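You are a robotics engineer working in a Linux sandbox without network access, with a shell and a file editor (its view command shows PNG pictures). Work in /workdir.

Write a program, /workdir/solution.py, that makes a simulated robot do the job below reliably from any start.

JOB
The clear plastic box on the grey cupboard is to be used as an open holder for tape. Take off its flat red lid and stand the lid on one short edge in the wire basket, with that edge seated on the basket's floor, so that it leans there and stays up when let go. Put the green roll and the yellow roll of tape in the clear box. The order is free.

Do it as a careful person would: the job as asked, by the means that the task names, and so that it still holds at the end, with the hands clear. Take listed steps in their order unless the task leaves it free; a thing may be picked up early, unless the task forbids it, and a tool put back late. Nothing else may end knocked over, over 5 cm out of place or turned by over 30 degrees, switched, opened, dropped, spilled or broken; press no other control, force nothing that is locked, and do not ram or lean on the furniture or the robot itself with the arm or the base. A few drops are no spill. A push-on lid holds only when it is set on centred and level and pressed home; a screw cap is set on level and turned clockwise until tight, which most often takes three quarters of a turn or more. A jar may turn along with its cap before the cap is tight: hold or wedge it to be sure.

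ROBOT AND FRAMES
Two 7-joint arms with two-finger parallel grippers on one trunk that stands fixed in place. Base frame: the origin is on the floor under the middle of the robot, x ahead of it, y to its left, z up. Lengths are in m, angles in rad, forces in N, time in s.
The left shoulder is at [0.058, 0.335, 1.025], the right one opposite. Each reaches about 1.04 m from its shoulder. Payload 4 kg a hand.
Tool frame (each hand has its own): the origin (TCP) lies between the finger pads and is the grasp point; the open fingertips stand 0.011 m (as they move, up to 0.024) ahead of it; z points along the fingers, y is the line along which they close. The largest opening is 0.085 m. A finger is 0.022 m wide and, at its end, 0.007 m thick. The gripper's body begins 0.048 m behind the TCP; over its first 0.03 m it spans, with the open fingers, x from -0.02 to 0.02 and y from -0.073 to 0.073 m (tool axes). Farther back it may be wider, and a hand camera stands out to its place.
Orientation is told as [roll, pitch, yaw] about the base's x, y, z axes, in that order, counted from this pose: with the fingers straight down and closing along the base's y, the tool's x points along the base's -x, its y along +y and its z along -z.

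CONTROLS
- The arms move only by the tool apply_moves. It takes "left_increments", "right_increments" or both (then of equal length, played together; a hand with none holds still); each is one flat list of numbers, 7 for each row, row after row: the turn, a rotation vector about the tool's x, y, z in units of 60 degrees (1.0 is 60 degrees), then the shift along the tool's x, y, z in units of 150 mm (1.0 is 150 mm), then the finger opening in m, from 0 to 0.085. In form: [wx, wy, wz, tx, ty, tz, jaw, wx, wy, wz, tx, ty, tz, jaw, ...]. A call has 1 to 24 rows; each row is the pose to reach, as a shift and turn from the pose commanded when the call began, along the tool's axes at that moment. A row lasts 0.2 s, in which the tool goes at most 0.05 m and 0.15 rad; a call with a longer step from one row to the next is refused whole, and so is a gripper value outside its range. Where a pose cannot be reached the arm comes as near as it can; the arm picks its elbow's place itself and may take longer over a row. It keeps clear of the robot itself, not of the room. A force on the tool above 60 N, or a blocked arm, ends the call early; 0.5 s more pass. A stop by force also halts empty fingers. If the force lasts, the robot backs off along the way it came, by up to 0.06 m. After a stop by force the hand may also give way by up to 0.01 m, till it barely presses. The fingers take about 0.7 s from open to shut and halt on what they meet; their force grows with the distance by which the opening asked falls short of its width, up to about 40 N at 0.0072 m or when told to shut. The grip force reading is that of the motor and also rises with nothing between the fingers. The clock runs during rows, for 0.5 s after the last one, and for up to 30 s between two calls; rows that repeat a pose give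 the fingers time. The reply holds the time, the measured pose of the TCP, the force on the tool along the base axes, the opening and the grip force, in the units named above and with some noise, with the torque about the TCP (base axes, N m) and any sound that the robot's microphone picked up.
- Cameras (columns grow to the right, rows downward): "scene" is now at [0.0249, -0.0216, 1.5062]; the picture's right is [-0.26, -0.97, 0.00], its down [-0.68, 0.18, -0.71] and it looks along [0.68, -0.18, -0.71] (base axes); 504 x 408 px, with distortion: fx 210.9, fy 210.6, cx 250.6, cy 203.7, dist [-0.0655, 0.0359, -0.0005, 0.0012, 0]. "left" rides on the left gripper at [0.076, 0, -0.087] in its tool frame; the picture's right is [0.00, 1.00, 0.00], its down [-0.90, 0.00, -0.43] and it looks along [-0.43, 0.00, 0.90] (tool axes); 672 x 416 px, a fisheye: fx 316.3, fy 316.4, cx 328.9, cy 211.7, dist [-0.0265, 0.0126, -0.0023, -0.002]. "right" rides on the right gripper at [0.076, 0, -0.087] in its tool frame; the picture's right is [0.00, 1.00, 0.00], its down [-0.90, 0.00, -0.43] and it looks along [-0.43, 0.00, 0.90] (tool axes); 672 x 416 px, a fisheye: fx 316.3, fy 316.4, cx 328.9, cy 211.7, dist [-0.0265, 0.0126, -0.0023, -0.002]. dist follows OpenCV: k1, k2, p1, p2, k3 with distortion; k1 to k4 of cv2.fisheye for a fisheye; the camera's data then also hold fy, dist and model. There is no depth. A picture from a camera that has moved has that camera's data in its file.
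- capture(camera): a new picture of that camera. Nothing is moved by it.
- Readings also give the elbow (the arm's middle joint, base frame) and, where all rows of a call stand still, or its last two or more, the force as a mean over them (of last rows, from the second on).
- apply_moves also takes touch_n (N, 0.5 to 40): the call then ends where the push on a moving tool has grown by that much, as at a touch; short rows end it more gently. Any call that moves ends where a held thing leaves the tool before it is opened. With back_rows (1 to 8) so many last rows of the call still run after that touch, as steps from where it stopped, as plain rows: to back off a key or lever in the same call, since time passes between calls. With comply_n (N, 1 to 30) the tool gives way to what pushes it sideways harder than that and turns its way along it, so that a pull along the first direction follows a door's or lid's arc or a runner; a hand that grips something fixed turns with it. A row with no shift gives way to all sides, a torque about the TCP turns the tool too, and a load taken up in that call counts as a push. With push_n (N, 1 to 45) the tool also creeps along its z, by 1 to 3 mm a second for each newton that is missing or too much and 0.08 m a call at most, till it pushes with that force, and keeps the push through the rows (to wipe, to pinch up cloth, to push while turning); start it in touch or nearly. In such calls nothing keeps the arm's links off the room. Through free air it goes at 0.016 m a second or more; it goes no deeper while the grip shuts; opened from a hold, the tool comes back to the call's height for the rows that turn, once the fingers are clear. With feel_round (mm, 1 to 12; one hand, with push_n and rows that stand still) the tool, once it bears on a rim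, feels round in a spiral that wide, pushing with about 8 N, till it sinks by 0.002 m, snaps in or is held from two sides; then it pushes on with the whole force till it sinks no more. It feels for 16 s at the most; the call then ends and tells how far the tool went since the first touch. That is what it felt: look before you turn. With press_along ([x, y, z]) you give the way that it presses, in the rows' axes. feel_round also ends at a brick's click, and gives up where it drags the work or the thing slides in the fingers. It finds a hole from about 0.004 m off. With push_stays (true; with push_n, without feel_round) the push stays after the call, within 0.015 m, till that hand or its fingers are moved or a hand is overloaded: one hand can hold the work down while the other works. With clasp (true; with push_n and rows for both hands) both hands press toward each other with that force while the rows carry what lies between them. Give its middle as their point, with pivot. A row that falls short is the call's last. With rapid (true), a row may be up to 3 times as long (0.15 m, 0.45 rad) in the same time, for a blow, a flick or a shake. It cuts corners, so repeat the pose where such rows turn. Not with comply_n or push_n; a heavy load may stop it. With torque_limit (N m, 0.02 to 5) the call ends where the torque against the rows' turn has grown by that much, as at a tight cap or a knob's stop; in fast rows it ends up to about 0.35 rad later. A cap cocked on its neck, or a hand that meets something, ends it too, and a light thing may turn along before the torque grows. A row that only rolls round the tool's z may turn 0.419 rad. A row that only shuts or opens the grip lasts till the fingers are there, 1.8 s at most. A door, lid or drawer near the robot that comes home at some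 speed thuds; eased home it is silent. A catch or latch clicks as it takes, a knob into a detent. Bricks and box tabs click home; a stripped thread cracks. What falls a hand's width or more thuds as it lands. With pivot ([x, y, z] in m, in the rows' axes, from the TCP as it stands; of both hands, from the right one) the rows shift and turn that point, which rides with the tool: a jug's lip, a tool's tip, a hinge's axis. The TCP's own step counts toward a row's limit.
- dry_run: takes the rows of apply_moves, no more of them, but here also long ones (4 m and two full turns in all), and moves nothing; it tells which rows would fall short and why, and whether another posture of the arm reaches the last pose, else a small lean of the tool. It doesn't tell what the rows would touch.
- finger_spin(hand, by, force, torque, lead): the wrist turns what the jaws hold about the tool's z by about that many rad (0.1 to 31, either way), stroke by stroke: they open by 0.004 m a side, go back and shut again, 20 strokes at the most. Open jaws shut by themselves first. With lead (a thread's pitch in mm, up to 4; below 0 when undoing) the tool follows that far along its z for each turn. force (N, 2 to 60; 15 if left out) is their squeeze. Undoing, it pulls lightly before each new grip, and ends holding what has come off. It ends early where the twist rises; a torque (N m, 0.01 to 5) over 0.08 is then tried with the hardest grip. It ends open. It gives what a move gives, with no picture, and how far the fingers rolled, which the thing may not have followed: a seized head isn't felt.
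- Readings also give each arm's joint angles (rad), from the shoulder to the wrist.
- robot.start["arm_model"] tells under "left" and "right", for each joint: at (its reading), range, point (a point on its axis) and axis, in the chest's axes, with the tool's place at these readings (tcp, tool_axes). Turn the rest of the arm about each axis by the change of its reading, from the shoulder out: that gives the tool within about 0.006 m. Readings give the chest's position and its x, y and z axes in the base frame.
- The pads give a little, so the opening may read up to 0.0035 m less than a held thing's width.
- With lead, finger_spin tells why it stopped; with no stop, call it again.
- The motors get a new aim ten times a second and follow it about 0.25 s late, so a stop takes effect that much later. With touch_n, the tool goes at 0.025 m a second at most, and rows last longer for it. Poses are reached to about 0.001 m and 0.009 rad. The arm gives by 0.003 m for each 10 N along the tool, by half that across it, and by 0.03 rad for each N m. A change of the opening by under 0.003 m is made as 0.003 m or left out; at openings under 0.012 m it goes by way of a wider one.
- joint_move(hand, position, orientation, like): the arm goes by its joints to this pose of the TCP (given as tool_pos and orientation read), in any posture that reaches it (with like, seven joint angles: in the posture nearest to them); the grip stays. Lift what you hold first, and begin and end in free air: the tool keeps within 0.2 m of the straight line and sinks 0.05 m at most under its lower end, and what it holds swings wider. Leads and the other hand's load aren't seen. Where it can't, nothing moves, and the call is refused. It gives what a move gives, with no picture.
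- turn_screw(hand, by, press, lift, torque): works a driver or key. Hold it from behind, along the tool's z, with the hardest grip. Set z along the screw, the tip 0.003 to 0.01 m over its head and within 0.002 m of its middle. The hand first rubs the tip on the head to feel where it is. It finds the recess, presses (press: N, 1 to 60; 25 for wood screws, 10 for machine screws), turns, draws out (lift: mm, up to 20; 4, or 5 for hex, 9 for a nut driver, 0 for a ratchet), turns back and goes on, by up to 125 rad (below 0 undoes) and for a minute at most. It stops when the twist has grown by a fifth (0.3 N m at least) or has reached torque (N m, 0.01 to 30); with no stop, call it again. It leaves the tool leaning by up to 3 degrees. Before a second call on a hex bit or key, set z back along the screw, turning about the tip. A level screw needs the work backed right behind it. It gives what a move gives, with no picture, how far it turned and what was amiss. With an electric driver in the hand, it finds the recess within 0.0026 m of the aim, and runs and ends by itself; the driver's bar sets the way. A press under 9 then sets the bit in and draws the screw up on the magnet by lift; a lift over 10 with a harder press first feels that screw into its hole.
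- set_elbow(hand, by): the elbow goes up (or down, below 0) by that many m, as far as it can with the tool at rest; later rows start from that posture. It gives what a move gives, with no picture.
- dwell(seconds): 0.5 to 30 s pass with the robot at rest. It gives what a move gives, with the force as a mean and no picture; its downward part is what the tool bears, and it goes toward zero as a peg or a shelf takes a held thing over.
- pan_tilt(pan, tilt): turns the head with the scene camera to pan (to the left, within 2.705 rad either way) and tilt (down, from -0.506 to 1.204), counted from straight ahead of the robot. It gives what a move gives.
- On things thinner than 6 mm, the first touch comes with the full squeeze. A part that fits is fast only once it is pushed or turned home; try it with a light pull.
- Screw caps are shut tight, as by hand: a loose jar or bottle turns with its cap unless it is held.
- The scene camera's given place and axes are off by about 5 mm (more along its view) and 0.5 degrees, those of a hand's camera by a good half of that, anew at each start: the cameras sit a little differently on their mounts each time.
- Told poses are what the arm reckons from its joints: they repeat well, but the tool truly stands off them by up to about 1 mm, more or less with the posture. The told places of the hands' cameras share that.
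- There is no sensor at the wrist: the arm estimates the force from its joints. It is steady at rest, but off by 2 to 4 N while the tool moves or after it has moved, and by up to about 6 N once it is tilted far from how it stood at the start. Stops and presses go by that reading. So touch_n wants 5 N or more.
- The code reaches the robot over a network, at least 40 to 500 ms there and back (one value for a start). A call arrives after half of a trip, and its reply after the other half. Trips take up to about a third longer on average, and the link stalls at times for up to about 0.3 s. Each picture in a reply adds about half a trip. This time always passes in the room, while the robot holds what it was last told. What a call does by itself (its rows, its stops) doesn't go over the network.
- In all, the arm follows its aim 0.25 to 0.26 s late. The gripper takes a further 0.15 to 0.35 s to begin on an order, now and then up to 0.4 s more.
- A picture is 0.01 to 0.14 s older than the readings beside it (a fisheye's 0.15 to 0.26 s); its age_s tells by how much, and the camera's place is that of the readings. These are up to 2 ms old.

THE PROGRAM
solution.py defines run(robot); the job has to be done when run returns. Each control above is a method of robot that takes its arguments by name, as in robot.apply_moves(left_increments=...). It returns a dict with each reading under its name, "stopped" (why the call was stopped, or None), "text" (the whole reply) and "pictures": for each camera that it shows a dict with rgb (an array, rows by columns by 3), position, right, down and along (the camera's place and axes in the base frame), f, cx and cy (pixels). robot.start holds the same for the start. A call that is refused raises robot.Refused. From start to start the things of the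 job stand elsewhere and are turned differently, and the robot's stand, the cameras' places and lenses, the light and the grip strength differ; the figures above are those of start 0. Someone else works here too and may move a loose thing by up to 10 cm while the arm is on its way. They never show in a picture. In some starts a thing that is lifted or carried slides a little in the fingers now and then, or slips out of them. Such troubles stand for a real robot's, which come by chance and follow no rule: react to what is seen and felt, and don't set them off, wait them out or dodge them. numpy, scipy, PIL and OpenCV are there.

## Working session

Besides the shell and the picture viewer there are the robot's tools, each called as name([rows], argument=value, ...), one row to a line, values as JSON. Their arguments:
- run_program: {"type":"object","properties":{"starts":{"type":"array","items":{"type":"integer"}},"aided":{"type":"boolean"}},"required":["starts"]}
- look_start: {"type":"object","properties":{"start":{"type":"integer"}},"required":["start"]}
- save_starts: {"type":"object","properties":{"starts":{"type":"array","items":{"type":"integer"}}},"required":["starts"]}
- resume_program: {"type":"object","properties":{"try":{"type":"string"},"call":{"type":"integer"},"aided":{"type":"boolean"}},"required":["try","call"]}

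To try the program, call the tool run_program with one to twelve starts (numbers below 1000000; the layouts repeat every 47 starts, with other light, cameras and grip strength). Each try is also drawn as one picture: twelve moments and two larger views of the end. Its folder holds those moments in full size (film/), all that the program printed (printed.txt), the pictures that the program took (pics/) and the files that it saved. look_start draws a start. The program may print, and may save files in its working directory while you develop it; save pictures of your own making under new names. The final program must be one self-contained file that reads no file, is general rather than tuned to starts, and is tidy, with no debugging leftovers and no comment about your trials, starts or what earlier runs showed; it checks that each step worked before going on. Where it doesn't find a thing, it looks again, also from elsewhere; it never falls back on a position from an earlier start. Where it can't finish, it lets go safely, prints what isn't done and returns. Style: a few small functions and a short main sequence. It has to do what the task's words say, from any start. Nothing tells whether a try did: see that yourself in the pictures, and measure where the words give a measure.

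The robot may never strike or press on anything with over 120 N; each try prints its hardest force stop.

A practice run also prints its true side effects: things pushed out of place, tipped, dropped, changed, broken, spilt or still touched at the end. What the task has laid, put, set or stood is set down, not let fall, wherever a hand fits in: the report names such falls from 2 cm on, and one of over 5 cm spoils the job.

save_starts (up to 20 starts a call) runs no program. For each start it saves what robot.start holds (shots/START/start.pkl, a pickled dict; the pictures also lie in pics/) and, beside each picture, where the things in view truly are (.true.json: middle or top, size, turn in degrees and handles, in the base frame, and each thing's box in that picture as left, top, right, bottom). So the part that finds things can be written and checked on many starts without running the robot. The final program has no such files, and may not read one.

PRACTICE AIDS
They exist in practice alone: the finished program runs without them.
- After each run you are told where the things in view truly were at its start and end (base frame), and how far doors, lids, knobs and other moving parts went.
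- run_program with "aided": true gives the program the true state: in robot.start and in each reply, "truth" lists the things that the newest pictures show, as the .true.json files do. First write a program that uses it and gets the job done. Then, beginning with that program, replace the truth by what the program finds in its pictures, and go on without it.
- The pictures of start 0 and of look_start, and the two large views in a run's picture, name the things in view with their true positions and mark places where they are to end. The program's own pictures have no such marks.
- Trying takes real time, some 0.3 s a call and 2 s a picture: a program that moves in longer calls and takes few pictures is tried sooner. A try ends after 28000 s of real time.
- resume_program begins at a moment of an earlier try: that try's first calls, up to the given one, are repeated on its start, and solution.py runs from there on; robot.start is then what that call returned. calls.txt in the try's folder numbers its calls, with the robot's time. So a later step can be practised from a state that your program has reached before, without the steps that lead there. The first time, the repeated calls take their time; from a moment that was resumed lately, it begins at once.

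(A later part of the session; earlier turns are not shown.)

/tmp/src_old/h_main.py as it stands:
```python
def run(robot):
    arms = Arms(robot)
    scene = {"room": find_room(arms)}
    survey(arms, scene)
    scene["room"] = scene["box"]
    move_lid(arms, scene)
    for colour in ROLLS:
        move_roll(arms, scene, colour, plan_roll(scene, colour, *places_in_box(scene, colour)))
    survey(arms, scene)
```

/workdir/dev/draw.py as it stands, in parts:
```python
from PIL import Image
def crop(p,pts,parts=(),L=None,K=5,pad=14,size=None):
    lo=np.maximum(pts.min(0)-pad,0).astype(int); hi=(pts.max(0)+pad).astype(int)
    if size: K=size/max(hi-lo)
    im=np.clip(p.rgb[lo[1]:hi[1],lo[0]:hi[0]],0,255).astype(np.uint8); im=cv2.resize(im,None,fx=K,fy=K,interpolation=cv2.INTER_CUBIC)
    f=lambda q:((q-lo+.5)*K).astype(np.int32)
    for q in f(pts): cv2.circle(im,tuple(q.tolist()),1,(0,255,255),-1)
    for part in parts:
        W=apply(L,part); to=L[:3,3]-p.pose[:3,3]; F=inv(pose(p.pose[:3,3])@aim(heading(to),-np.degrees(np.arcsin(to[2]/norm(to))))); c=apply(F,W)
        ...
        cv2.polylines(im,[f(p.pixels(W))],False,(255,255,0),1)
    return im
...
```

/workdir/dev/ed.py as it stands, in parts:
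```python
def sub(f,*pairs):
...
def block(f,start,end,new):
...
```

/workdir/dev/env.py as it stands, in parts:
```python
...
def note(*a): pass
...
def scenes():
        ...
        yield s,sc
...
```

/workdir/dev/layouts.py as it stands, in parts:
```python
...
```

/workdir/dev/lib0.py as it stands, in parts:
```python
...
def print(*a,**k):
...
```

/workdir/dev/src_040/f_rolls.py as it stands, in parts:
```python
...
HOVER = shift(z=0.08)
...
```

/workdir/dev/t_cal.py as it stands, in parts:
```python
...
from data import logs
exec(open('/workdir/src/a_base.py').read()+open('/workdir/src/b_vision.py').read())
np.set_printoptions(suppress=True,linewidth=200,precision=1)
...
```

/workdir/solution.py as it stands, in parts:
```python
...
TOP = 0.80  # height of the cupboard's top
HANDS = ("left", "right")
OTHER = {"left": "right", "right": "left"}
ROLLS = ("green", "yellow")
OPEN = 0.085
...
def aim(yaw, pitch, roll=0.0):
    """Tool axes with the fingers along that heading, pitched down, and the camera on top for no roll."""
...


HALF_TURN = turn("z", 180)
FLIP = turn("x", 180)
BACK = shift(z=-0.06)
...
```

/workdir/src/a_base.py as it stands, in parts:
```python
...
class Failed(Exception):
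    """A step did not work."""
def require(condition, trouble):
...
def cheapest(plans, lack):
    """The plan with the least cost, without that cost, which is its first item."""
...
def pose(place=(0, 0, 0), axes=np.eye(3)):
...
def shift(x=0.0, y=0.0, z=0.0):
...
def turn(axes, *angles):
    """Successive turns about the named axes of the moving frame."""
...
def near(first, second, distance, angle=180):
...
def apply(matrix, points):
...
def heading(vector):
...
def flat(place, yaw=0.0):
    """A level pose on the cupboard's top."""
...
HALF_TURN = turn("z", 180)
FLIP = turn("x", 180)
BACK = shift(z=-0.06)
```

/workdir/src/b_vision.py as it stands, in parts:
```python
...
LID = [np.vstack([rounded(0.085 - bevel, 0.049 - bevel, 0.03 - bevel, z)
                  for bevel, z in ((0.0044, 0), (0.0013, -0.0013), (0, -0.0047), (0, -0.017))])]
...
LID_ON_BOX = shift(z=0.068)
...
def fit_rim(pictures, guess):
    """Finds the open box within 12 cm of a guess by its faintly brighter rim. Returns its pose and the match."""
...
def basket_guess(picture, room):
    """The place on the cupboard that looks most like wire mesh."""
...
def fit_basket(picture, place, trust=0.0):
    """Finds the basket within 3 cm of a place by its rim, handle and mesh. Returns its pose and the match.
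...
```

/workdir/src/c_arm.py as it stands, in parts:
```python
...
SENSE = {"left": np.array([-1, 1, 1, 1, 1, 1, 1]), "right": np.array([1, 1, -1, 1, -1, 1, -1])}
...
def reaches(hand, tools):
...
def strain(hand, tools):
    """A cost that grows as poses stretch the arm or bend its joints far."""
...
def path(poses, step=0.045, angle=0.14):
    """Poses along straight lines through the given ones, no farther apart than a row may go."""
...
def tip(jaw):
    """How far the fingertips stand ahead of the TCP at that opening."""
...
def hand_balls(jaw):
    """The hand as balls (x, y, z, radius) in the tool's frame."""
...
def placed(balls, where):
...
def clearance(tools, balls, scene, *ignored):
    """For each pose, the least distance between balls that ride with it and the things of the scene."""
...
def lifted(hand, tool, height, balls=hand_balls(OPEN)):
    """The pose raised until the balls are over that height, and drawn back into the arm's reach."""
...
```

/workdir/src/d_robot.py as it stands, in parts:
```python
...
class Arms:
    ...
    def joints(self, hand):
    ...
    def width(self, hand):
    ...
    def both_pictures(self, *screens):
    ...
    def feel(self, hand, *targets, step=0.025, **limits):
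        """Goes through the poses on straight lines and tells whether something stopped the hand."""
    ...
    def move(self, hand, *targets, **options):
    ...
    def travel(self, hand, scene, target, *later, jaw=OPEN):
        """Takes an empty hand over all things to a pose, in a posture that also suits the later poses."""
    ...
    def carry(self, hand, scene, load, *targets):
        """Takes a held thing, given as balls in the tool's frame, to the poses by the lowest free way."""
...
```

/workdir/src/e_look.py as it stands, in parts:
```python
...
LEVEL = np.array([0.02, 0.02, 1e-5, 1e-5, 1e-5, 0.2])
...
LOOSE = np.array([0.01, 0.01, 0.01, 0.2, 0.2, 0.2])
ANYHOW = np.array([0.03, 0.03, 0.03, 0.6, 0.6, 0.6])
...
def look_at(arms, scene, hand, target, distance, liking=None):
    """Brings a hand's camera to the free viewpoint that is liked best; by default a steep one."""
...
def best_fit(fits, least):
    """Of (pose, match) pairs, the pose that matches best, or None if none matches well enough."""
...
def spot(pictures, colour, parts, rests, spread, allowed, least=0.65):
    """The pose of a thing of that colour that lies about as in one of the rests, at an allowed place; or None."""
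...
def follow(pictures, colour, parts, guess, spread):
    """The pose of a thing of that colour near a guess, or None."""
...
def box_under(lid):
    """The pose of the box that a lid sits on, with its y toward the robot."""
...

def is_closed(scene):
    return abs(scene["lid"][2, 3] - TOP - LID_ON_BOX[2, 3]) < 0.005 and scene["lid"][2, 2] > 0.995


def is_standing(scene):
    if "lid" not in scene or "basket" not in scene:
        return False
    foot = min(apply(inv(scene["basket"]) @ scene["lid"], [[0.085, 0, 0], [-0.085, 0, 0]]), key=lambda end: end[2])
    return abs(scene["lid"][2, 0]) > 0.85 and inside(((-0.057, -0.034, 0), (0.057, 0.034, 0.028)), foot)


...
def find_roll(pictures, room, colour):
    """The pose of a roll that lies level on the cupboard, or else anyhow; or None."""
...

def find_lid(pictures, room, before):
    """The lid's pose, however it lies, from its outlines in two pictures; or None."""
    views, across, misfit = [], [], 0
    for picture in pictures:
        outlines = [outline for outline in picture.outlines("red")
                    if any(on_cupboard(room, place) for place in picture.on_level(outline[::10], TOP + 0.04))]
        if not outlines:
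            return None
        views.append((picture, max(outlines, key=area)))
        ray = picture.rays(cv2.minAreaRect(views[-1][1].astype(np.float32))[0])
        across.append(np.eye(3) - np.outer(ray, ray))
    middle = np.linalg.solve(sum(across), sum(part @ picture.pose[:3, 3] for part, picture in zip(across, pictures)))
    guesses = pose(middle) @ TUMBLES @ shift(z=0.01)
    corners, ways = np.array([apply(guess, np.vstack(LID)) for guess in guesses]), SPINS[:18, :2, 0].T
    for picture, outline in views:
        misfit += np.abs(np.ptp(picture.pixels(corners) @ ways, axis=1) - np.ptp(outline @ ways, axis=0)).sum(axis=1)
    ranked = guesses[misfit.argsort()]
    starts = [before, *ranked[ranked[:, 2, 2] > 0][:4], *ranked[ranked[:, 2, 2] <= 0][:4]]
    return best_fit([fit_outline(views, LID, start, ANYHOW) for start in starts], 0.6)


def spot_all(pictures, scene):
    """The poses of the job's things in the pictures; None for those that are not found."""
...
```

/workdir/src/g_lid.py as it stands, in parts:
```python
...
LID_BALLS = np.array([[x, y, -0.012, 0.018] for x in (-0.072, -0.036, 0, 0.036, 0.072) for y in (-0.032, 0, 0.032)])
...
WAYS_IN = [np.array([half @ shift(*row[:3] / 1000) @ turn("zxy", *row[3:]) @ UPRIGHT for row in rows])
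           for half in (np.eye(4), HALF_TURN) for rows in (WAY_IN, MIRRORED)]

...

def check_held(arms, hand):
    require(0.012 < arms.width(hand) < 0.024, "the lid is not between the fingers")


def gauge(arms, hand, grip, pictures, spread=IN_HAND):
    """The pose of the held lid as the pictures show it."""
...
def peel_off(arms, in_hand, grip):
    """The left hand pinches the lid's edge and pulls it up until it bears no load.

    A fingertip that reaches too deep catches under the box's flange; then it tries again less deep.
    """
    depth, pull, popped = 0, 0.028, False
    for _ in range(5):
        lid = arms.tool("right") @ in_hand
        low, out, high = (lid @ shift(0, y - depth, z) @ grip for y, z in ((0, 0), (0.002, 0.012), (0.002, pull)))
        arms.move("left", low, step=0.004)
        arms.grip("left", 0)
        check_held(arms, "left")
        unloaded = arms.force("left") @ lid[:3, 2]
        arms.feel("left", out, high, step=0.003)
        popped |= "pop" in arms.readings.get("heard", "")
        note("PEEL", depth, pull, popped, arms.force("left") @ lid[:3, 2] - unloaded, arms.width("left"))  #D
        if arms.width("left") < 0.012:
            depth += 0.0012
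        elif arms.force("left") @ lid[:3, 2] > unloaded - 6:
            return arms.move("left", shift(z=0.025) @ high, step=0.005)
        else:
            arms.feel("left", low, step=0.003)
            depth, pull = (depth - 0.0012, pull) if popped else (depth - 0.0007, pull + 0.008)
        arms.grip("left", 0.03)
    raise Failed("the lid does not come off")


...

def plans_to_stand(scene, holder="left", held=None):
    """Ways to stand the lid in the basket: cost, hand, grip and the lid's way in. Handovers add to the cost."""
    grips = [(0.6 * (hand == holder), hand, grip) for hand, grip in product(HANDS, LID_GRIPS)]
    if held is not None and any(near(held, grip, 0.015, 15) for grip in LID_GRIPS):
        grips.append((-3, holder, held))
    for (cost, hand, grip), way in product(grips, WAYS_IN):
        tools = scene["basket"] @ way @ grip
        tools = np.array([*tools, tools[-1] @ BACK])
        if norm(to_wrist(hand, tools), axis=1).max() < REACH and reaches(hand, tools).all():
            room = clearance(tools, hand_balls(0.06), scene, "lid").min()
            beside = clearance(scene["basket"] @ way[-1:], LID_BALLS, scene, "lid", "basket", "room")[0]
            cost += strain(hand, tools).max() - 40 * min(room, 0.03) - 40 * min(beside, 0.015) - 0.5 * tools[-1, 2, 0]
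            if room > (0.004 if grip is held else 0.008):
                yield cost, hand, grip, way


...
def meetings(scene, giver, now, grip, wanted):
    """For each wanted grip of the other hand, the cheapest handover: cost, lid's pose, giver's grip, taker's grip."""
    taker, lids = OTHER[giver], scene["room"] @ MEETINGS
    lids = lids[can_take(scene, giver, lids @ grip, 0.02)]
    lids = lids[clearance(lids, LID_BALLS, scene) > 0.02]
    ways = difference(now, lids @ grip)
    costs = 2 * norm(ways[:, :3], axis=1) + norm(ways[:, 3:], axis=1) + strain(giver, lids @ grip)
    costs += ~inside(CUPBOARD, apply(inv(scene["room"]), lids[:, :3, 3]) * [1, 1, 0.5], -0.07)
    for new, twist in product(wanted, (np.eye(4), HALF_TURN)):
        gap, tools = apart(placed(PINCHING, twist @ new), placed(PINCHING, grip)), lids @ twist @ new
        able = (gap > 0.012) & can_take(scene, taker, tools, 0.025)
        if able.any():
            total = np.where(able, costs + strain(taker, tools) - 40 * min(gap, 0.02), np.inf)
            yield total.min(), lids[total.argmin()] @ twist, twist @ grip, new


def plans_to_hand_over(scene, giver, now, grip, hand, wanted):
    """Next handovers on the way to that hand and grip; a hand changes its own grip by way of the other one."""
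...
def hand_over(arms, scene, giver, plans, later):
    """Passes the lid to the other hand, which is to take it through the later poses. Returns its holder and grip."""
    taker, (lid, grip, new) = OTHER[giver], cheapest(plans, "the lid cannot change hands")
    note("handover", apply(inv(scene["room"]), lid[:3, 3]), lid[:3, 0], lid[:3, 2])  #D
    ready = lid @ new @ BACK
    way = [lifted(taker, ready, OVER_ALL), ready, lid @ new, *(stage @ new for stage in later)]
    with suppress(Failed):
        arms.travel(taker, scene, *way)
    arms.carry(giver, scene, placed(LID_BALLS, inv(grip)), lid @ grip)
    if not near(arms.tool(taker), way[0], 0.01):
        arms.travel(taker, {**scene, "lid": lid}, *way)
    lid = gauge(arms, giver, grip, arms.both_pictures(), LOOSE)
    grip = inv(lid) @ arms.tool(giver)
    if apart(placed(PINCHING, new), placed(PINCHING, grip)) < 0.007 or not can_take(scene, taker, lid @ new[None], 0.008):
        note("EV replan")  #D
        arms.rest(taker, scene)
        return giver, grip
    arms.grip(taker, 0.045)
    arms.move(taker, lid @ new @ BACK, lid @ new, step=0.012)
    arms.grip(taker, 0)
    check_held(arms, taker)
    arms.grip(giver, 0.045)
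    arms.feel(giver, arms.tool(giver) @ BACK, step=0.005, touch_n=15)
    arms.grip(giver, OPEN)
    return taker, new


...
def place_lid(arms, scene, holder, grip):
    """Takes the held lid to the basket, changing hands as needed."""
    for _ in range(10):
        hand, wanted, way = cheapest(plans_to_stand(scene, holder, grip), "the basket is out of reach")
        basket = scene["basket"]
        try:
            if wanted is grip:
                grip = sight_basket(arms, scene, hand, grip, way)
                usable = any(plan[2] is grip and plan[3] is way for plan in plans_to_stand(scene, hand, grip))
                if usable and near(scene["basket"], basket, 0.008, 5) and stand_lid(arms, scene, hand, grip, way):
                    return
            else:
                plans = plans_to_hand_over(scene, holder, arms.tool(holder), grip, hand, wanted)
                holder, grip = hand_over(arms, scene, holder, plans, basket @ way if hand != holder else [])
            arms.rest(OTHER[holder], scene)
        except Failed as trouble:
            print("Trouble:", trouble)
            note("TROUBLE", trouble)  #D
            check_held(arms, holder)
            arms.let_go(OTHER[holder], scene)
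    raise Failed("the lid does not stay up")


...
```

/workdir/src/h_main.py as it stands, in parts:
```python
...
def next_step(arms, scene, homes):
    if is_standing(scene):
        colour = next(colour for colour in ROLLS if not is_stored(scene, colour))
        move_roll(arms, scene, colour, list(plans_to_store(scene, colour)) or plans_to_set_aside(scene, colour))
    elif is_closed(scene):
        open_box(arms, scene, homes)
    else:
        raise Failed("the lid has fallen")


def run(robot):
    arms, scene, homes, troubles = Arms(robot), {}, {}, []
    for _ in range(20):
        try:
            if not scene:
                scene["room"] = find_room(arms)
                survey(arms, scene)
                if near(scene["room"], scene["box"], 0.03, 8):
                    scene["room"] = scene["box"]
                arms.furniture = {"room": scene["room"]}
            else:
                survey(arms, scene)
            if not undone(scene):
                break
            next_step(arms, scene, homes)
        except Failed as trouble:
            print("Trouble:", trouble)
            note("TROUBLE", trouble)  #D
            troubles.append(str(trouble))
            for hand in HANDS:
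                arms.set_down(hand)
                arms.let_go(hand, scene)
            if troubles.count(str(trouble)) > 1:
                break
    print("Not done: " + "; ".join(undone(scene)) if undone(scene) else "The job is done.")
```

```bash
cd /workdir && cat dev/build.sh dev/wrap.py dev/sum.py dev/tr.sh dev/ed.py dev/env.py; ls dev
```

```text
#!/bin/bash
cd /workdir
if [ "$1" = final ]; then cat src/*.py | grep -v '#D$' > solution.py; else cat src/*.py dev/wrap.py "$@" > solution.py; fi
python -m py_compile solution.py && wc -l solution.py

# ======== dev wrapper
import traceback, pickle, time
np.set_printoptions(suppress=True,linewidth=250,precision=4)
_LOG=open('trace.txt','w'); _PICS=[]; TEST={}
def note(*a): print('#',*[round(float(x),3) if isinstance(x,float) else x for x in a],file=_LOG,flush=True)
def in_basket(tag,basket,lid):
    if lid is None: return note(tag,None)
    L=inv(basket)@lid@inv(UPRIGHT); x=np.r_[L[:3,3]*1e3,Rotation.from_matrix(L[:3,:3]).as_euler('ZXY',degrees=True)]
    if x[0]<0: x=x*[-1,-1,1,1,1,1]+[0,0,0,180,0,0]
    x[3]=(x[3]+180)%360-180
    if x[3]>-90: x=x*[1,-1,1,-1,1,-1]+[0,0,0,-180,0,0]
    note('INBASKET',tag,x.round(1))
def note_scene(scene,missing):
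    r=inv(scene['room']); note('SCENE',' '.join(f"{k}{((r@v)[:3,3]*1e3).round().astype(int).tolist()}y{heading((r@v)[:,0]):.0f}z{v[2,2]:.2f}" for k,v in scene.items() if k!='room'),'missing',missing or '')
class _Proxy:
    def __init__(s,r): s.r=r; s.start=r.start; s.Refused=r.Refused; s.n=0; s.last={}
    def __getattr__(s,name):
        def f(**k):
            s.n+=1; st=traceback.extract_stack(); where='>'.join(x.name for x in st[:-1] if x.filename==st[-1].filename and x.name not in('run','call','<listcomp>','<genexpr>'))
            try: r=getattr(s.r,name)(**k)
            except s.r.Refused as e: print(s.n,name,where,'REFUSED',e,file=_LOG,flush=True); raise
            h=k.get('hand') or k.get('camera') or ('left' if 'left_increments' in k else 'right' if 'right_increments' in k else None)
            o=f"{s.n} t{r.get('t')} {where} {h}"
            if name=='dry_run': o+=' '+r['text']
            elif name=='capture': _PICS.append((s.n,h,r['pictures'][h],r.get('truth'))); o+=f' PIC{len(_PICS)}'
            elif h: o+=f" p{r[h+'_tool_pos']} F{r[h+'_wrist_force']} w{r[h+'_grip_width']} g{r[h+'_gripper_force']} q{np.round(r[h+'_joint angles'],1).tolist()}".replace(', ',',')
            if 'like' in k and np.abs(np.array(k['like'])-r[h+'_joint angles']).max()>0.5: o+=f" UNLIKE{np.round(k['like'],1).tolist()}"
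            if r.get('stopped'): o+=' STOP '+str(r['stopped'])[:160]
            x={a:b for a,b in r.items() if a not in s.start and a not in('truth','taken') and 'mean force' not in a and 'joints allow' not in a and name!='dry_run'}
            if x: o+=' X'+str(x)[:200]
            if name!='dwell' or x: print(o,file=_LOG,flush=True)
            for t in r.get('truth') or []:
                if t['name'] in('lid','store box','wire basket','insulating tape'):
                    v=f"{t['centre']} y{t['yaw']} t{t['tilt']} {t['foot_top_z']}"; L=s.last.setdefault(t['name'],[])
                    w=np.r_[np.array(t['centre'])*1e3,t['yaw']*('tape' not in t['name']),t['tilt']]
                    if all(np.abs(w-o).max()>1.5 for o in L[-3 if 'tape' in t['name'] else -1:]) or (name=='capture' and t['name'] in TEST.get('always',())): print('     =',t['name'],v,file=_LOG,flush=True); L.append(w)
            if r.get('truth'): TEST['truth']={t['name']:t for t in r['truth']}
            return {a:b for a,b in r.items() if a!='truth'}
        return f
_run=run
def run(robot):
    try: _setup(robot); _run(_Proxy(robot))
    except Exception as e:
        traceback.print_exc(file=_LOG); _LOG.flush(); print('EXC',repr(e)[:200])
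    finally: pickle.dump(_PICS,open('pics.pkl','wb')); note('cpu',time.process_time())
def _setup(robot): pickle.dump(dict(robot.start),open('start.pkl','wb'))
def resumed(robot,**jaw):
    a=Arms.__new__(Arms); a.robot=robot; a.readings=robot.start; a.jaw={h:jaw.get(h,OPEN) for h in HANDS}; a.mount={}; a.call('dwell',seconds=1.5); a.ordered={h:a.tool(h) for h in HANDS}; return a
def brief(arms):
    t=TEST['truth']; return ' | '.join(f"{t[k]['centre']} t{t[k]['tilt']} {t[k]['foot_top_z']}" for k in('lid','store box'))+f" FL{arms.readings['left_wrist_force']} FR{arms.readings['right_wrist_force']} w{arms.width('left')}"
import sys,re,glob
import numpy as np
for d in sorted(sum((glob.glob(f'/workdir/runs/{a}*') for a in sys.argv[1:]),[]),key=lambda d:(d.split('_start')[0],int(d.split('start')[1]))):
    out=[]
    for l in open(d+'/trace.txt'):
        l=l.strip().replace('np.float64','').replace('array','')
        if l.startswith('# PEEL'): p=l.split(); out.append(f'PEEL({p[2]},{p[4][0]},{float(p[5]):.0f}N,{p[6]})')
        elif l.startswith('# TROUBLE'): out.append('!!'+l[10:90])
        elif l.startswith('# gauge'): g=np.array(l[9:-1].split(),float); out.append(f'g{np.linalg.norm(g[:3]):.0f}/{np.linalg.norm(g[3:]):.0f}')
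        elif l.startswith('# INBASKET') and 'felt' not in l: out.append(l.split()[2][0]+(str(np.round(np.array(l[l.index('[')+1:-1].split(),float)).astype(int).tolist()).replace(' ','') if '[' in l else 'None'))
        elif l.startswith('# shove'): out.append(' '.join(l.split()[1:4]))
        elif l.startswith('# EV'): out.append(l[5:])
        elif l.startswith('# roll plan'): out.append(l.split()[3][0]+'/'+l.split()[4][0])
        elif 'missing {' in l: out.append(l[l.index('missing'):])
        elif 'REFUSED' in l: out.append('REFUSED@'+l.split()[0])
        elif ' STOP ' in l and not ('as much as was asked' in l and re.search('stand_lid|let_go|touch_box|box_tipped>feel|set_down|take_off_lid>feel|move_roll>feel',l)): out.append(f"STOP@{l.split()[0]}:{'>'.join(l.split()[2].split('>')[-4:-1])}:{l[l.index('):')+3:][:28]}")
        elif l.startswith('Traceback'): out.append('TRACEBACK')
        if "'heard'" in l and "'pop'" not in l: out.append('heard@'+l.split()[0]+l[l.index("'heard'")+7:][:14])
    print(d.split('/')[-1],' '.join(out))
#!/bin/bash
sed 's/next_step>//; s/open_box>//; s/>move>feel/>mv/; s/np.float64//g; s/array//g; s/take_off_lid>/tol>/; s/place_lid>/pl>/; s/; the commanded pose is now the measured one//; s/stopped in row/row/' /workdir/runs/$1/trace.txt | { if [ -z "$Q" ]; then sed 's/ q\[[^]]*\]//'; else cat; fi; } | cut -c1-${2:-190}
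def sub(f,*pairs):
    p=f'/workdir/{f}.py'; s=open(p).read()
    for a,b in zip(pairs[::2],pairs[1::2]):
        assert s.count(a)==1,(f,a,s.count(a)); s=s.replace(a,b)
    open(p,'w').write(s)
def block(f,start,end,new):
    p=f'/workdir/{f}.py'; s=open(p).read(); a=s.index(start); b=s.index(end,a+1) if end else len(s); open(p,'w').write(s[:a]+new+s[b:])
import sys,time,glob,pickle; sys.path.insert(0,'/workdir/dev')
import traceback
def note(*a): pass
note_scene=note
exec(''.join(open(f).read() for f in sorted(glob.glob('/workdir/src/*.py'))))
np.set_printoptions(suppress=True,linewidth=200,precision=3)
from layouts import layouts
def scenes():
    for s,l in layouts().items():
        b=flat(l['box']['centre'],l['box']['yaw']); sc=dict(room=b,box=b,lid=b@LID_ON_BOX,basket=flat(l['basket'][0]['centre'],l['basket'][0]['yaw']))
        for n,t in zip(('green','yellow'),l['rolls']): sc[n]=flat(t['centre'])
        yield s,sc
exec(open('/workdir/dev/draw.py').read())
def pics(run):
    s=int(run.split('start')[1]); out=[]
    st=pickle.load(open((glob.glob(f'/workdir/shots/{s}/start.pkl')+[f'/workdir/runs/{run}/start.pkl'])[0],'rb'))
    class R: start=st
    a=Arms(R)
    for n,h,d,t in pickle.load(open(f'/workdir/runs/{run}/pics.pkl','rb')):
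        p=Picture(d); p.tool=p.pose@inv(CAMERA); p.screens=placed(hand_balls(OPEN),p.tool); p.pose=p.pose@a.mount.get(h,np.eye(4)); p.truth={x['name']:x for x in t or []}; p.all=t; p.hand=h; p.n=n; p.raw=d['rgb']; out.append(p)
    return [None]+out
build.sh
cam.py
cases.sh
data.py
draw.py
dyn.py
e1.py
e10.py
e11.py
e12.py
e13.py
e14.py
e15.py
e16.py
e17.py
e18.py
e19.py
e2.py
e20.py
e21.py
e22.py
e3.py
e30.py
e31.py
e4.py
e5.py
e6.py
e7.py
e8.py
e9.py
ed.py
env.py
fit.py
fit2.py
grid2.py
layouts.py
lib0.py
mont.py
mounts.py
path.py
paths2.py
pr.sh
src_040
srch.py
srch2.py
sum.py
t1.py
t10.py
t11.py
t2.py
t3.py
t4.py
t5.py
t6.py
t7.py
t8.py
t9.py
t_bk.py
t_cal.py
t_model.py
t_pad.py
tr.sh
v1.py
ways.py
wrap.py
x1.py
x2.py
x3.py
x4.py
x5.py
```

```bash
cd /workdir && grep -n "def spot_all" -A32 dev/src_040/e_look.py; cat dev/t11.py dev/t7.py dev/x5.py; ls runs | tail -30; nproc
```

```text
103:def spot_all(pictures, scene):
104-    """The poses of the job's things in the pictures; None for those that are not found."""
105-    room, found = scene["room"], {}
106-    for colour in ROLLS:
107-        poses = [shift(z=0.03) @ turn("x", angle) for angle in (0, 60, -60)]
108-        roll = spot_anyhow(pictures, room, colour, ROLL, [np.eye(4)], poses)
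109-        found[colour] = roll if roll is None or roll[2, 2] > 0 else roll @ shift(z=0.019) @ FLIP
110-    lid = follow(pictures, "red", LID, scene["lid"], LOOSE) if is_standing(scene) else None
111-    if lid is not None and is_standing({**scene, "lid": lid}):
112-        basket = scene["basket"]
113-    else:
114-        poses = [shift(z=0.045) @ turn("yx", *angles) for angles in product((25, -25), (20, -20, 160, 200))]
115-        lid = spot_anyhow(pictures, room, "red", LID, [LID_ON_BOX, shift(z=0.027), FLIP], poses)
116-        basket = best_fit([fit_basket(pictures[0], basket_guess(pictures[0], room))], 1.2)
117-    closed = lid is not None and is_closed({"lid": lid})
118-    box = box_under(lid) if closed else best_fit([fit_rim(pictures, scene.get("box", room))], 0.45)
119-    return {**found, "lid": lid, "basket": basket, "box": box}
120-
121-
122-def survey(arms, scene):
123-    """Looks over the cupboard with both hands, from other places too if need be, and brings the scene up to date."""
124-    missing = {"lid", "box", "basket", *ROLLS}
125-    for sights in SIGHTS:
126-        for hand, sight in zip(HANDS[::-1], sights[::-1]):
127-            look_at(arms, scene, hand, apply(scene["room"], sight), 0.38)
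128-        for name, found in spot_all([arms.picture(hand) for hand in HANDS], scene).items():
129-            if found is not None and name in missing:
130-                scene[name] = found
131-                missing.remove(name)
132-        note_scene(scene, missing)  #D
133-        if not missing:
134-            return
135-    raise Failed("not found: " + ", ".join(sorted(missing)))
exec(open('/workdir/dev/env.py').read())
import re
S=dict(scenes()); M=[0]
def note(*a):
    if a[0]=='fit': M[0]=a[2]
for d in sorted(sum((glob.glob(f'/workdir/runs/{a}*') for a in sys.argv[1:]),[])):
    run=d.split('/')[-1]; P=pics(run); room=S[int(run.split('start')[1])%47]['room']; last=None; out=[]
    for k in map(int,re.findall(r'survey>\S+ left PIC(\d+)',open(d+'/trace.txt').read())):
        t=P[k].truth.get('lid') or P[k+1].truth.get('lid')
        if t is None or (last is not None and norm(np.array(t['centre'])-last)<0.012): continue
        last=np.array(t['centre']); t0=time.time(); L=find_lid(P[k:k+2],room,room@LID_ON_BOX)
        out.append(f"z{t['centre'][2]} t{t['tilt']}:"+(f"None {M[0]:.2f}" if L is None else f"{((apply(L,[0,0,-0.0085])-last)*1e3).round().astype(int).tolist()} t{np.degrees(np.arccos(L[2,2])):.0f} {M[0]:.2f}".replace(', ',','))+' |')
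    print(run,*out,f'{time.time()-t0:.1f}s',flush=True)
exec(open('/workdir/dev/env.py').read())
import re
def note(*a): M.append(f'{a[2]:.2f}')
for run in sys.argv[1:]:
    P=pics(run); tr=open(f'/workdir/runs/{run}/trace.txt').read(); ks=[int(k) for k in re.findall(r'survey>picture left PIC(\d+)',tr)]; sc=None
    for k in ks:
        T={**P[k].truth,**P[k+1].truth}; B=flat(T['store box']['centre'],T['store box']['yaw']); sc=sc or dict(room=B); sc['box']=B
        M=[]; f=spot_all(P[k:k+2],sc); rolls=np.array([t['centre'] for p in P[k:k+2] for t in p.all if 'tape' in t['name']])
        o=[]
        for c in ROLLS: o.append('None' if f[c] is None else f"{norm(rolls-apply(f[c],[0,0,.0095]),axis=1).min()*1e3:.0f}/z{f[c][2,2]:.2f}")
        o.append('None' if f['lid'] is None else f"lid{norm(T['lid']['centre']-apply(f['lid'],[0,0,-.0085]))*1e3:.0f}")
        print(run,k,*o,M)
def place_lid(*a): raise KeyError('end')
040_start20
040_start3
040_start30
040_start4
040_start5
040_start6
040_start7
040_start8
041_start0
041_start1
041_start20
041_start3
041_start30
041_start4
042_start0
042_start11
042_start16
042_start17
042_start20
042_start22
042_start27
042_start3
043_start0
043_start20
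043_start27
043_start3
043_start4
044_start0
044_start27
044_start3
2
```

```bash
cd /workdir && cp -r src dev/src_044 && cat > /tmp/e.py <<'EOF'
exec(open('/workdir/dev/ed.py').read())
block('src/e_look','def is_closed','def is_standing','''def is_closed(scene):
    return "lid" in scene and "box" in scene and any(
        near(scene["lid"] @ half, scene["box"] @ LID_ON_BOX, 0.008, 4) for half in HALVES)


''')
sub('src/e_look','def find_lid(pictures, room, before):','def find_lid(pictures, room):',
'''    starts = [before, *ranked[ranked[:, 2, 2] > 0][:4], *ranked[ranked[:, 2, 2] <= 0][:4]]''',
'''    starts = [*ranked[ranked[:, 2, 2] > 0][:4], *ranked[ranked[:, 2, 2] <= 0][:4]]''')
block('src/e_look','def spot_all','def survey','''def spot_all(pictures, scene):
    """The poses of the job's things in the pictures; None for those that are not found."""
    room, lid = scene["room"], None
    found = {colour: find_roll(pictures, room, colour) for colour in ROLLS}
    found["basket"] = best_fit([fit_basket(pictures[0], basket_guess(pictures[0], room))], 1)
    if "box" not in scene or is_closed(scene):
        lid = spot(pictures, "red", LID, [LID_ON_BOX], LEVEL, partial(on_cupboard, room))
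        if lid is not None or "box" not in scene:
            return {**found, "lid": lid, "box": lid if lid is None else box_under(lid)}
    elif is_standing(scene):
        lid = follow(pictures, "red", LID, scene["lid"], LOOSE)
    found["lid"] = lid = find_lid(pictures, room) if lid is None else lid
    found["box"] = best_fit([fit_rim(pictures, scene["box"])], 0.45)
    for name in found.keys() & scene.keys() if lid is not None else ():
        under_lid = norm(lid[:2, 3] - scene[name][:2, 3]) < 0.09
        if under_lid and (found[name] is None or name == "basket"):
            found[name] = scene[name]
    return found


''')
sub('src/a_base','FLIP = turn("x", 180)','HALVES = (np.eye(4), HALF_TURN)\nFLIP = turn("x", 180)')
sub('src/g_lid','for half in (np.eye(4), HALF_TURN) for rows','for half in HALVES for rows','product(wanted, (np.eye(4), HALF_TURN))','product(wanted, HALVES)',
'''def check_held(arms, hand):
    require(0.012 < arms.width(hand) < 0.024, "the lid is not between the fingers")
''','''def check_held(arms, hand, grip):
    """Checks the opening, except for a grip on the lid's skirt, which is too thin to tell."""
    require(abs(grip[2, 1]) < 0.5 or 0.012 < arms.width(hand) < 0.028, "the lid is not between the fingers")
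''','''    check_held(arms, hand)
    lid = follow''','''    check_held(arms, hand, grip)
    lid = follow''','check_held(arms, "left")','check_held(arms, "left", grip)','check_held(arms, taker)','check_held(arms, taker, new)','check_held(arms, holder)','check_held(arms, holder, grip)',
'''def plans_to_stand(scene''','''def loose_lid_grips():
    """Grips on a loose lid: a cost, the tool's poses on the way there, and the grip once the lid has settled in it."""
    edges = ((0, 0.006, 0.025), (0, 0.006, 0.012), (15, 0.005, 0.015), (30, 0.006, 0.01), (0, 0.006, 0.006),
             (32, 0.003, 0.006), (40, 0.003, 0.005))
    for half, along, roll in product(HALVES, (-0.045, -0.02, 0, 0.02, 0.045), (90, -90)):
        for (pitch, under, depth), side in product(edges, (np.eye(4), FLIP)):
            edge = half @ shift(z=-0.0085) @ side @ shift(along, 0.049 - depth)
            tool = shift(z=-0.0085 - under) @ aim(-90, pitch) @ shift(0.015, 0, -tip(0.03)) @ turn("z", roll)
            outside = edge @ shift(y=depth + 0.012) @ tool
            held = edge @ aim(-90, 0, roll) @ shift(z=pitch / 8000 - tip(0.017))
            yield pitch / 50 - 40 * depth + 10 * abs(along), np.array([outside @ BACK, outside, edge @ tool]), held
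        for tilt in (0, 20, -20, 40, -40):
            fingertip = half @ shift(along, 0.0483, -0.006 - 0.011 * abs(np.sin(np.radians(tilt))))
            held = fingertip @ turn("yz", tilt, roll + 90) @ shift(z=-tip(0))
            yield abs(tilt) / 50 + 10 * abs(along), np.array([held @ BACK, held]), held


def plans_to_pick(scene):
    """Ways to take up the lid where it lies: cost, hand, the way in the lid's frame, and the grip."""
    for hand, (cost, way, held) in product(HANDS, loose_lid_grips()):
        tools = scene["lid"] @ way
        if reaches(hand, np.array([*tools, HOVER @ tools[-1]])).all():
            room = clearance(path(tools, 0.02), hand_balls(0.03), scene, "lid").min()
            if room > 0.0052:
                yield cost + strain(hand, tools).max() - 100 * min(room, 0.012), hand, way, held


def on_table(lid):
    """The lid's pose, made level if it lies about flat on the cupboard."""
    rests = [flat(lid[:3, 3], heading(lid[:, 0])) @ rest for rest in (shift(z=0.0265), FLIP)]
    return next((rest for rest in rests if near(lid, rest, 0.007, 4)), lid)


def pick_lid(arms, scene):
    """Takes up a lid that has slipped out of the fingers. Returns the hand and its grip."""
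    scene["lid"] = on_table(scene["lid"])
    hand, way, grip = cheapest(plans_to_pick(scene), "the fallen lid is out of reach")
    note("EV pick", hand, grip[:3, 3].round(3), way[-1][:3, 2].round(2))  #D
    arms.rest(OTHER[hand], scene)
    arms.travel(hand, scene, *scene["lid"] @ way, jaw=0.03)
    look_at(arms, scene, OTHER[hand], scene["lid"][:3, 3] + [0, 0, 0.03], 0.3)
    lid = follow(arms.both_pictures(), "red", LID, scene["lid"], LOOSE)
    require(lid is not None and near(lid, scene["lid"], 0.012, 8), "the fallen lid is no longer there")
    tools = on_table(lid) @ way
    arms.feel(hand, *tools, step=0.004, touch_n=8)
    arms.grip(hand, 0)
    check_held(arms, hand, grip)
    del scene["lid"]
    arms.move(hand, HOVER @ tools[-1], step=0.005)
    lid = gauge(arms, hand, grip, arms.both_pictures(), ANYHOW)
    arms.rest(OTHER[hand], scene)
    return hand, inv(lid) @ arms.tool(hand)


def plans_to_stand(scene''')
sub('src/h_main','''        raise Failed("the lid has fallen")''','''        place_lid(arms, scene, *pick_lid(arms, scene))''')
EOF
python /tmp/e.py && cat > dev/t12.py <<'EOF'
exec(open('/workdir/dev/env.py').read())
rng=np.random.default_rng(0); S=dict(scenes())
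for name,rest in (('up',shift(z=0.0265)),('down',FLIP)):
    n=ok=ok2=0; bad=[]
    for s in list(S)[:34]:
        sc=dict(S[s])
        while 1:
            x,y,a=rng.uniform(-0.28,0.0),rng.uniform(0.0,0.2),rng.uniform(0,180)
            L=sc['room']@shift(x,y)@turn('z',a)@rest
            if clearance(L[None],LID_BALLS,sc,'lid','room')[0]>0: break
        sc['lid']=L; P=sorted(plans_to_pick(sc),key=lambda p:p[0]); n+=1; ok+=bool(P)
        if not P: bad.append((s,round(x,2),round(y,2),round(a))); continue
        c,hand,way,held=P[0]; del sc['lid']
        pl=sorted(plans_to_stand(sc,hand,held),key=lambda p:p[0])
        if pl and any(plans_to_hand_over(sc,hand,L@way[-1],held,pl[0][1],pl[0][2])): ok2+=1
        elif pl: bad.append((s,'nohand'))
    print(name,n,ok,ok2,bad)
EOF
time python dev/t12.py
```

```text
up 34 33 33 [(32, -0.17, 0.06, 50)]
down 34 34 34 []
real	1m15.399s
user	1m14.043s
sys	0m1.548s
```

```bash
cd /workdir && cat dev/cases.sh; cat dev/x4.py | head -30; cat dev/v1.py; cat dev/t2.py
```

```text
#!/bin/bash
grep -E 'CASE|INBASKET [so]|OPEN|BASKETERR|Error|Failed:' /workdir/runs/$1/trace.txt | sed "s/# //; s/INBASKET//; s/  */ /g; s/ f0.8[0-9]*'//g; s/'t//g; s/BASKETERR/berr/" | tr '\n' ' ' | sed 's/CASE/\n/g'; echo
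def _run(robot):
    arms=Arms(robot); scene={"room":find_room(arms)}; survey(arms,scene); box=scene['box']; lift,=cheapest(plans_to_open(scene),'x')
    arms.travel("right",scene,*box@HOLD); lid=follow([arms.picture(h) for h in HANDS],'red',LID,box@LID_ON_BOX,IN_HAND); box=box_under(lid)
    arms.move("right",*box@HOLD[1:],step=0.005); arms.grip("right",0)
    F=lambda h:np.array(arms.readings[h+'_wrist_force'])
    P=lambda y,z=0,pitch=0: shift(0,y,z-0.0085)@aim(-90,pitch,-90)@shift(z=-tip(0.017))
    def rel():
        t=TEST['truth']; d=(np.array(t['lid']['centre'])-t['store box']['centre'])@box[:3,:3]*1e3; return f"{d[1]:.0f},{d[2]-29:.0f}t{t['lid']['tilt']}"
    arms.grip("left",0.03); first=True
    for depth in TRIALS:
        arms.move('right',lift@box@HOLD[2],step=0.01); lid=lift@box@LID_ON_BOX
        if first: arms.travel("left",scene,lid@P(0.065),lid@P(0.042))
        else: arms.move('left',lid@P(0.1,0.03),lid@P(0.065))
        first=False
        lid=follow([arms.picture('left')],'red',LID,lid,IN_HAND); T=TEST['truth']['lid']
        e=(lid[:3,3]-T['centre'])@box[:3,:3]*1e3-[0,0,8.5]
        arms.move("left",lid@P(0.049-depth/1e3),step=0.004); w=arms.grip('left',0); F0=F('left'); out=[]
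        true=49-((arms.tool('left')@[0,0,tip(0.017),1])[:3]-TEST['truth']['lid']['centre'])@box[:3,1]*1e3
        err=difference(arms.ordered['left'],arms.tool('left'))[:3]*1e3
        for z in (6,12,18,24,30,36):
            if arms.width('left')<0.01: break
            arms.feel('left',lid@P(0.049-depth/1e3+min(z/4e3,0.004),z/1e3),step=0.003); f=(F('left')-F0)@box[:3,:3]
            out.append(f"[{f[1]:.0f},{f[2]:.0f}N {rel()}{' '+arms.readings['heard'] if 'heard' in arms.readings else ''}]")
            if z>=24 and f[2]>-4: break
        note('RES',depth,'true',round(true,1),'vis',e.round(1),'ctl',err.round(1),w,*out,arms.width('left'),'boxtilt',TEST['truth']['store box']['tilt'])
        arms.feel('left',lid@P(0.049-depth/1e3,0.02),lid@P(0.049-depth/1e3,0.002),step=0.003,touch_n=12)
        arms.grip('left',0.03); arms.feel('left',lid@P(0.08),step=0.01); arms.feel('right',box@HOLD[2],step=0.005); arms.grip('right',OPEN)
        top=box@LID_ON_BOX@aim(-90,45,-90)@shift(z=-tip(0)); arms.grip('left',0)
        arms.feel('left',lid@P(0.08,0.04),shift(z=0.05)@top,shift(z=0.015)@top); arms.feel('left',shift(z=-0.02)@top,step=0.002,touch_n=30); note('RES press',rel(),arms.readings.get('heard'))
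        arms.feel('left',shift(z=0.05)@top,lid@P(0.1,0.04)); arms.grip('left',0.03); arms.grip('right',0)
exec(open('/workdir/dev/env.py').read())
def show(items,colours=('red',),cols=3):
    ims=[]
    for run,ks in items:
        P=pics(run)
        for k in ks:
            p=P[k]; im=np.array(p.raw).astype(np.uint8).copy()
            for c in colours:
                for o in p.outlines(c):
                    for x,y in o: cv2.circle(im,(int(round(x)),int(round(y))),0,(0,255,255),-1)
            cv2.putText(im,f'{run} {k} {p.hand}',(5,15),0,.5,(255,255,0),1); ims.append(cv2.resize(im,(672,416)))
    while len(ims)%cols: ims.append(ims[0]*0)
    cv2.imwrite('/workdir/m.png',np.vstack([np.hstack(ims[i:i+cols]) for i in range(0,len(ims),cols)])[...,::-1])
exec(open('/workdir/dev/env.py').read())
LOG=[]
def move_roll(arms,scene,colour,plans):
    plans=list(plans); hand,grip,opening,width,pick,place=cheapest(plans,f'{colour} out of reach'); g=place@inv(grip); scene[colour]=flat(g[:3,3])
    LOG.append(f"{'store' if is_stored(scene,colour) else 'ASIDE'}:{colour[0]}/{hand[0]}{'W' if width>.03 else ''}/{min(p[0] for p in plans):.1f}/t{np.degrees(np.arccos(min(g[2,2],1))):.0f}")
def shove(arms,scene,homes,then):
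    for name in("basket","box"):
        plans=list(plans_to_shove(scene,name,homes.get(name,scene[name]),then))
        if plans: break
    name,hand,way,opening,goal=cheapest(plans,f'no shove for {then.__name__}'); homes.setdefault(name,scene[name]); d=difference(scene[name],goal); LOG.append(f"SHOVE:{name}/{hand[0]}/{norm(d[:3])*1e3:.0f}/{d[5]*57.3:.0f}"); scene[name]=goal; scene['lid']=scene['box']@LID_ON_BOX
def take_off_lid(arms,scene,place):
    lift,grip=cheapest(plans_to_open(scene),'open'); LOG.append(f'tip{np.degrees(np.arcsin(lift[2,1])):.0f}/{grip[0,3]*1e3:.0f}'+'N'*(place is not scene['box'])); del scene['lid']; scene['box']=place; return 'left',grip
def place_lid(arms,scene,holder,grip):
    now=shift(z=.05)@scene['box']@LID_ON_BOX@grip
    for _ in range(5):
        hand,wanted,way=cheapest(plans_to_stand(scene,holder,grip),'stand')
        if hand==holder and wanted is grip: break
        lid,old,grip=cheapest(plans_to_hand_over(scene,holder,now,grip,hand,wanted),'handover'); holder=OTHER[holder]; now=lid@grip; LOG.append('ho'+str((apply(inv(scene['room']),lid[:3,3])*100).round().astype(int).tolist()).replace(' ',''))
    class A:
        def joints(s,h): return inverse(h,s.t[None])[0]
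        def carry(s,h,sc,load,t,*a): s.t=t
        def tool(s,h): return s.t
        def travel(s,*a): pass
        def picture(s,*a): raise StopIteration
    globals()['note']=lambda *a: LOG.append(f'V{a[1]}{a[2]:.2f}/{a[3]:.3f}') if a[0]=='VIEW' else None
    with suppress(StopIteration): sight_basket(A(),scene,hand,grip,way)
    scene['lid']=scene['basket']@way[3]; LOG.append('stand/'+hand[0])
def play(s,sc):
    LOG.clear(); homes={}; t=time.time()
    try:
        for _ in range(9):
            if not undone(sc): break
            next_step(None,sc,homes)
        else: LOG.append('LOOP')
    except Failed as e: LOG.append(f'FAILED {e}')
    return f"{s} {time.time()-t:.0f}s "+' '.join(LOG)
if __name__=='__main__':
    for s,sc in scenes():
        if len(sys.argv)<2 or str(s) in sys.argv: print(play(s,sc),flush=True)
```

```bash
cd /workdir && sed -i 's/troubles.count(str(trouble)) > 1/troubles.count(str(trouble)) > 2/' src/h_main.py && cat > dev/x6.py <<'EOF'
_place=place_lid; DROPS=['here','table','flip']
def place_lid(arms,scene,holder,grip):
    note('EV','w%.4f'%arms.width(holder))
    if not DROPS: return _place(arms,scene,holder,grip)
    mode=DROPS.pop(0); arms.rest(OTHER[holder],scene)
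    if mode!='here':
        t=arms.tool(holder); t=lifted(holder,t,TOP+0.14,placed(LID_BALLS,inv(grip))); arms.move(holder,t)
        if mode=='flip':
            q=arms.joints(holder)[6]*SENSE[holder][6]; s=-1 if q>0 else 1
            arms.move(holder,t@turn('z',90*s),t@turn('z',179*s)); t=arms.tool(holder)
        L=t@inv(grip)
        spots=np.array([pose(apply(scene['room'],[x,y,0.03]),L[:3,:3]) for x in np.arange(-0.25,0.01,0.03) for y in (0.05,0.1,0.14)])
        c=np.minimum(clearance(spots,LID_BALLS,scene,'room'),0.05)-1*~reaches(holder,shift(z=0.06)@spots@grip)-1*(clearance(shift(z=0.06)@spots@grip,hand_balls(OPEN),scene)<0.01)
        arms.carry(holder,scene,placed(LID_BALLS,inv(grip)),shift(z=0.06)@spots[c.argmax()]@grip)
    arms.grip(holder,OPEN); raise Failed('drop '+mode)
EOF
dev/build.sh dev/x6.py
```

```text
1429 solution.py
```

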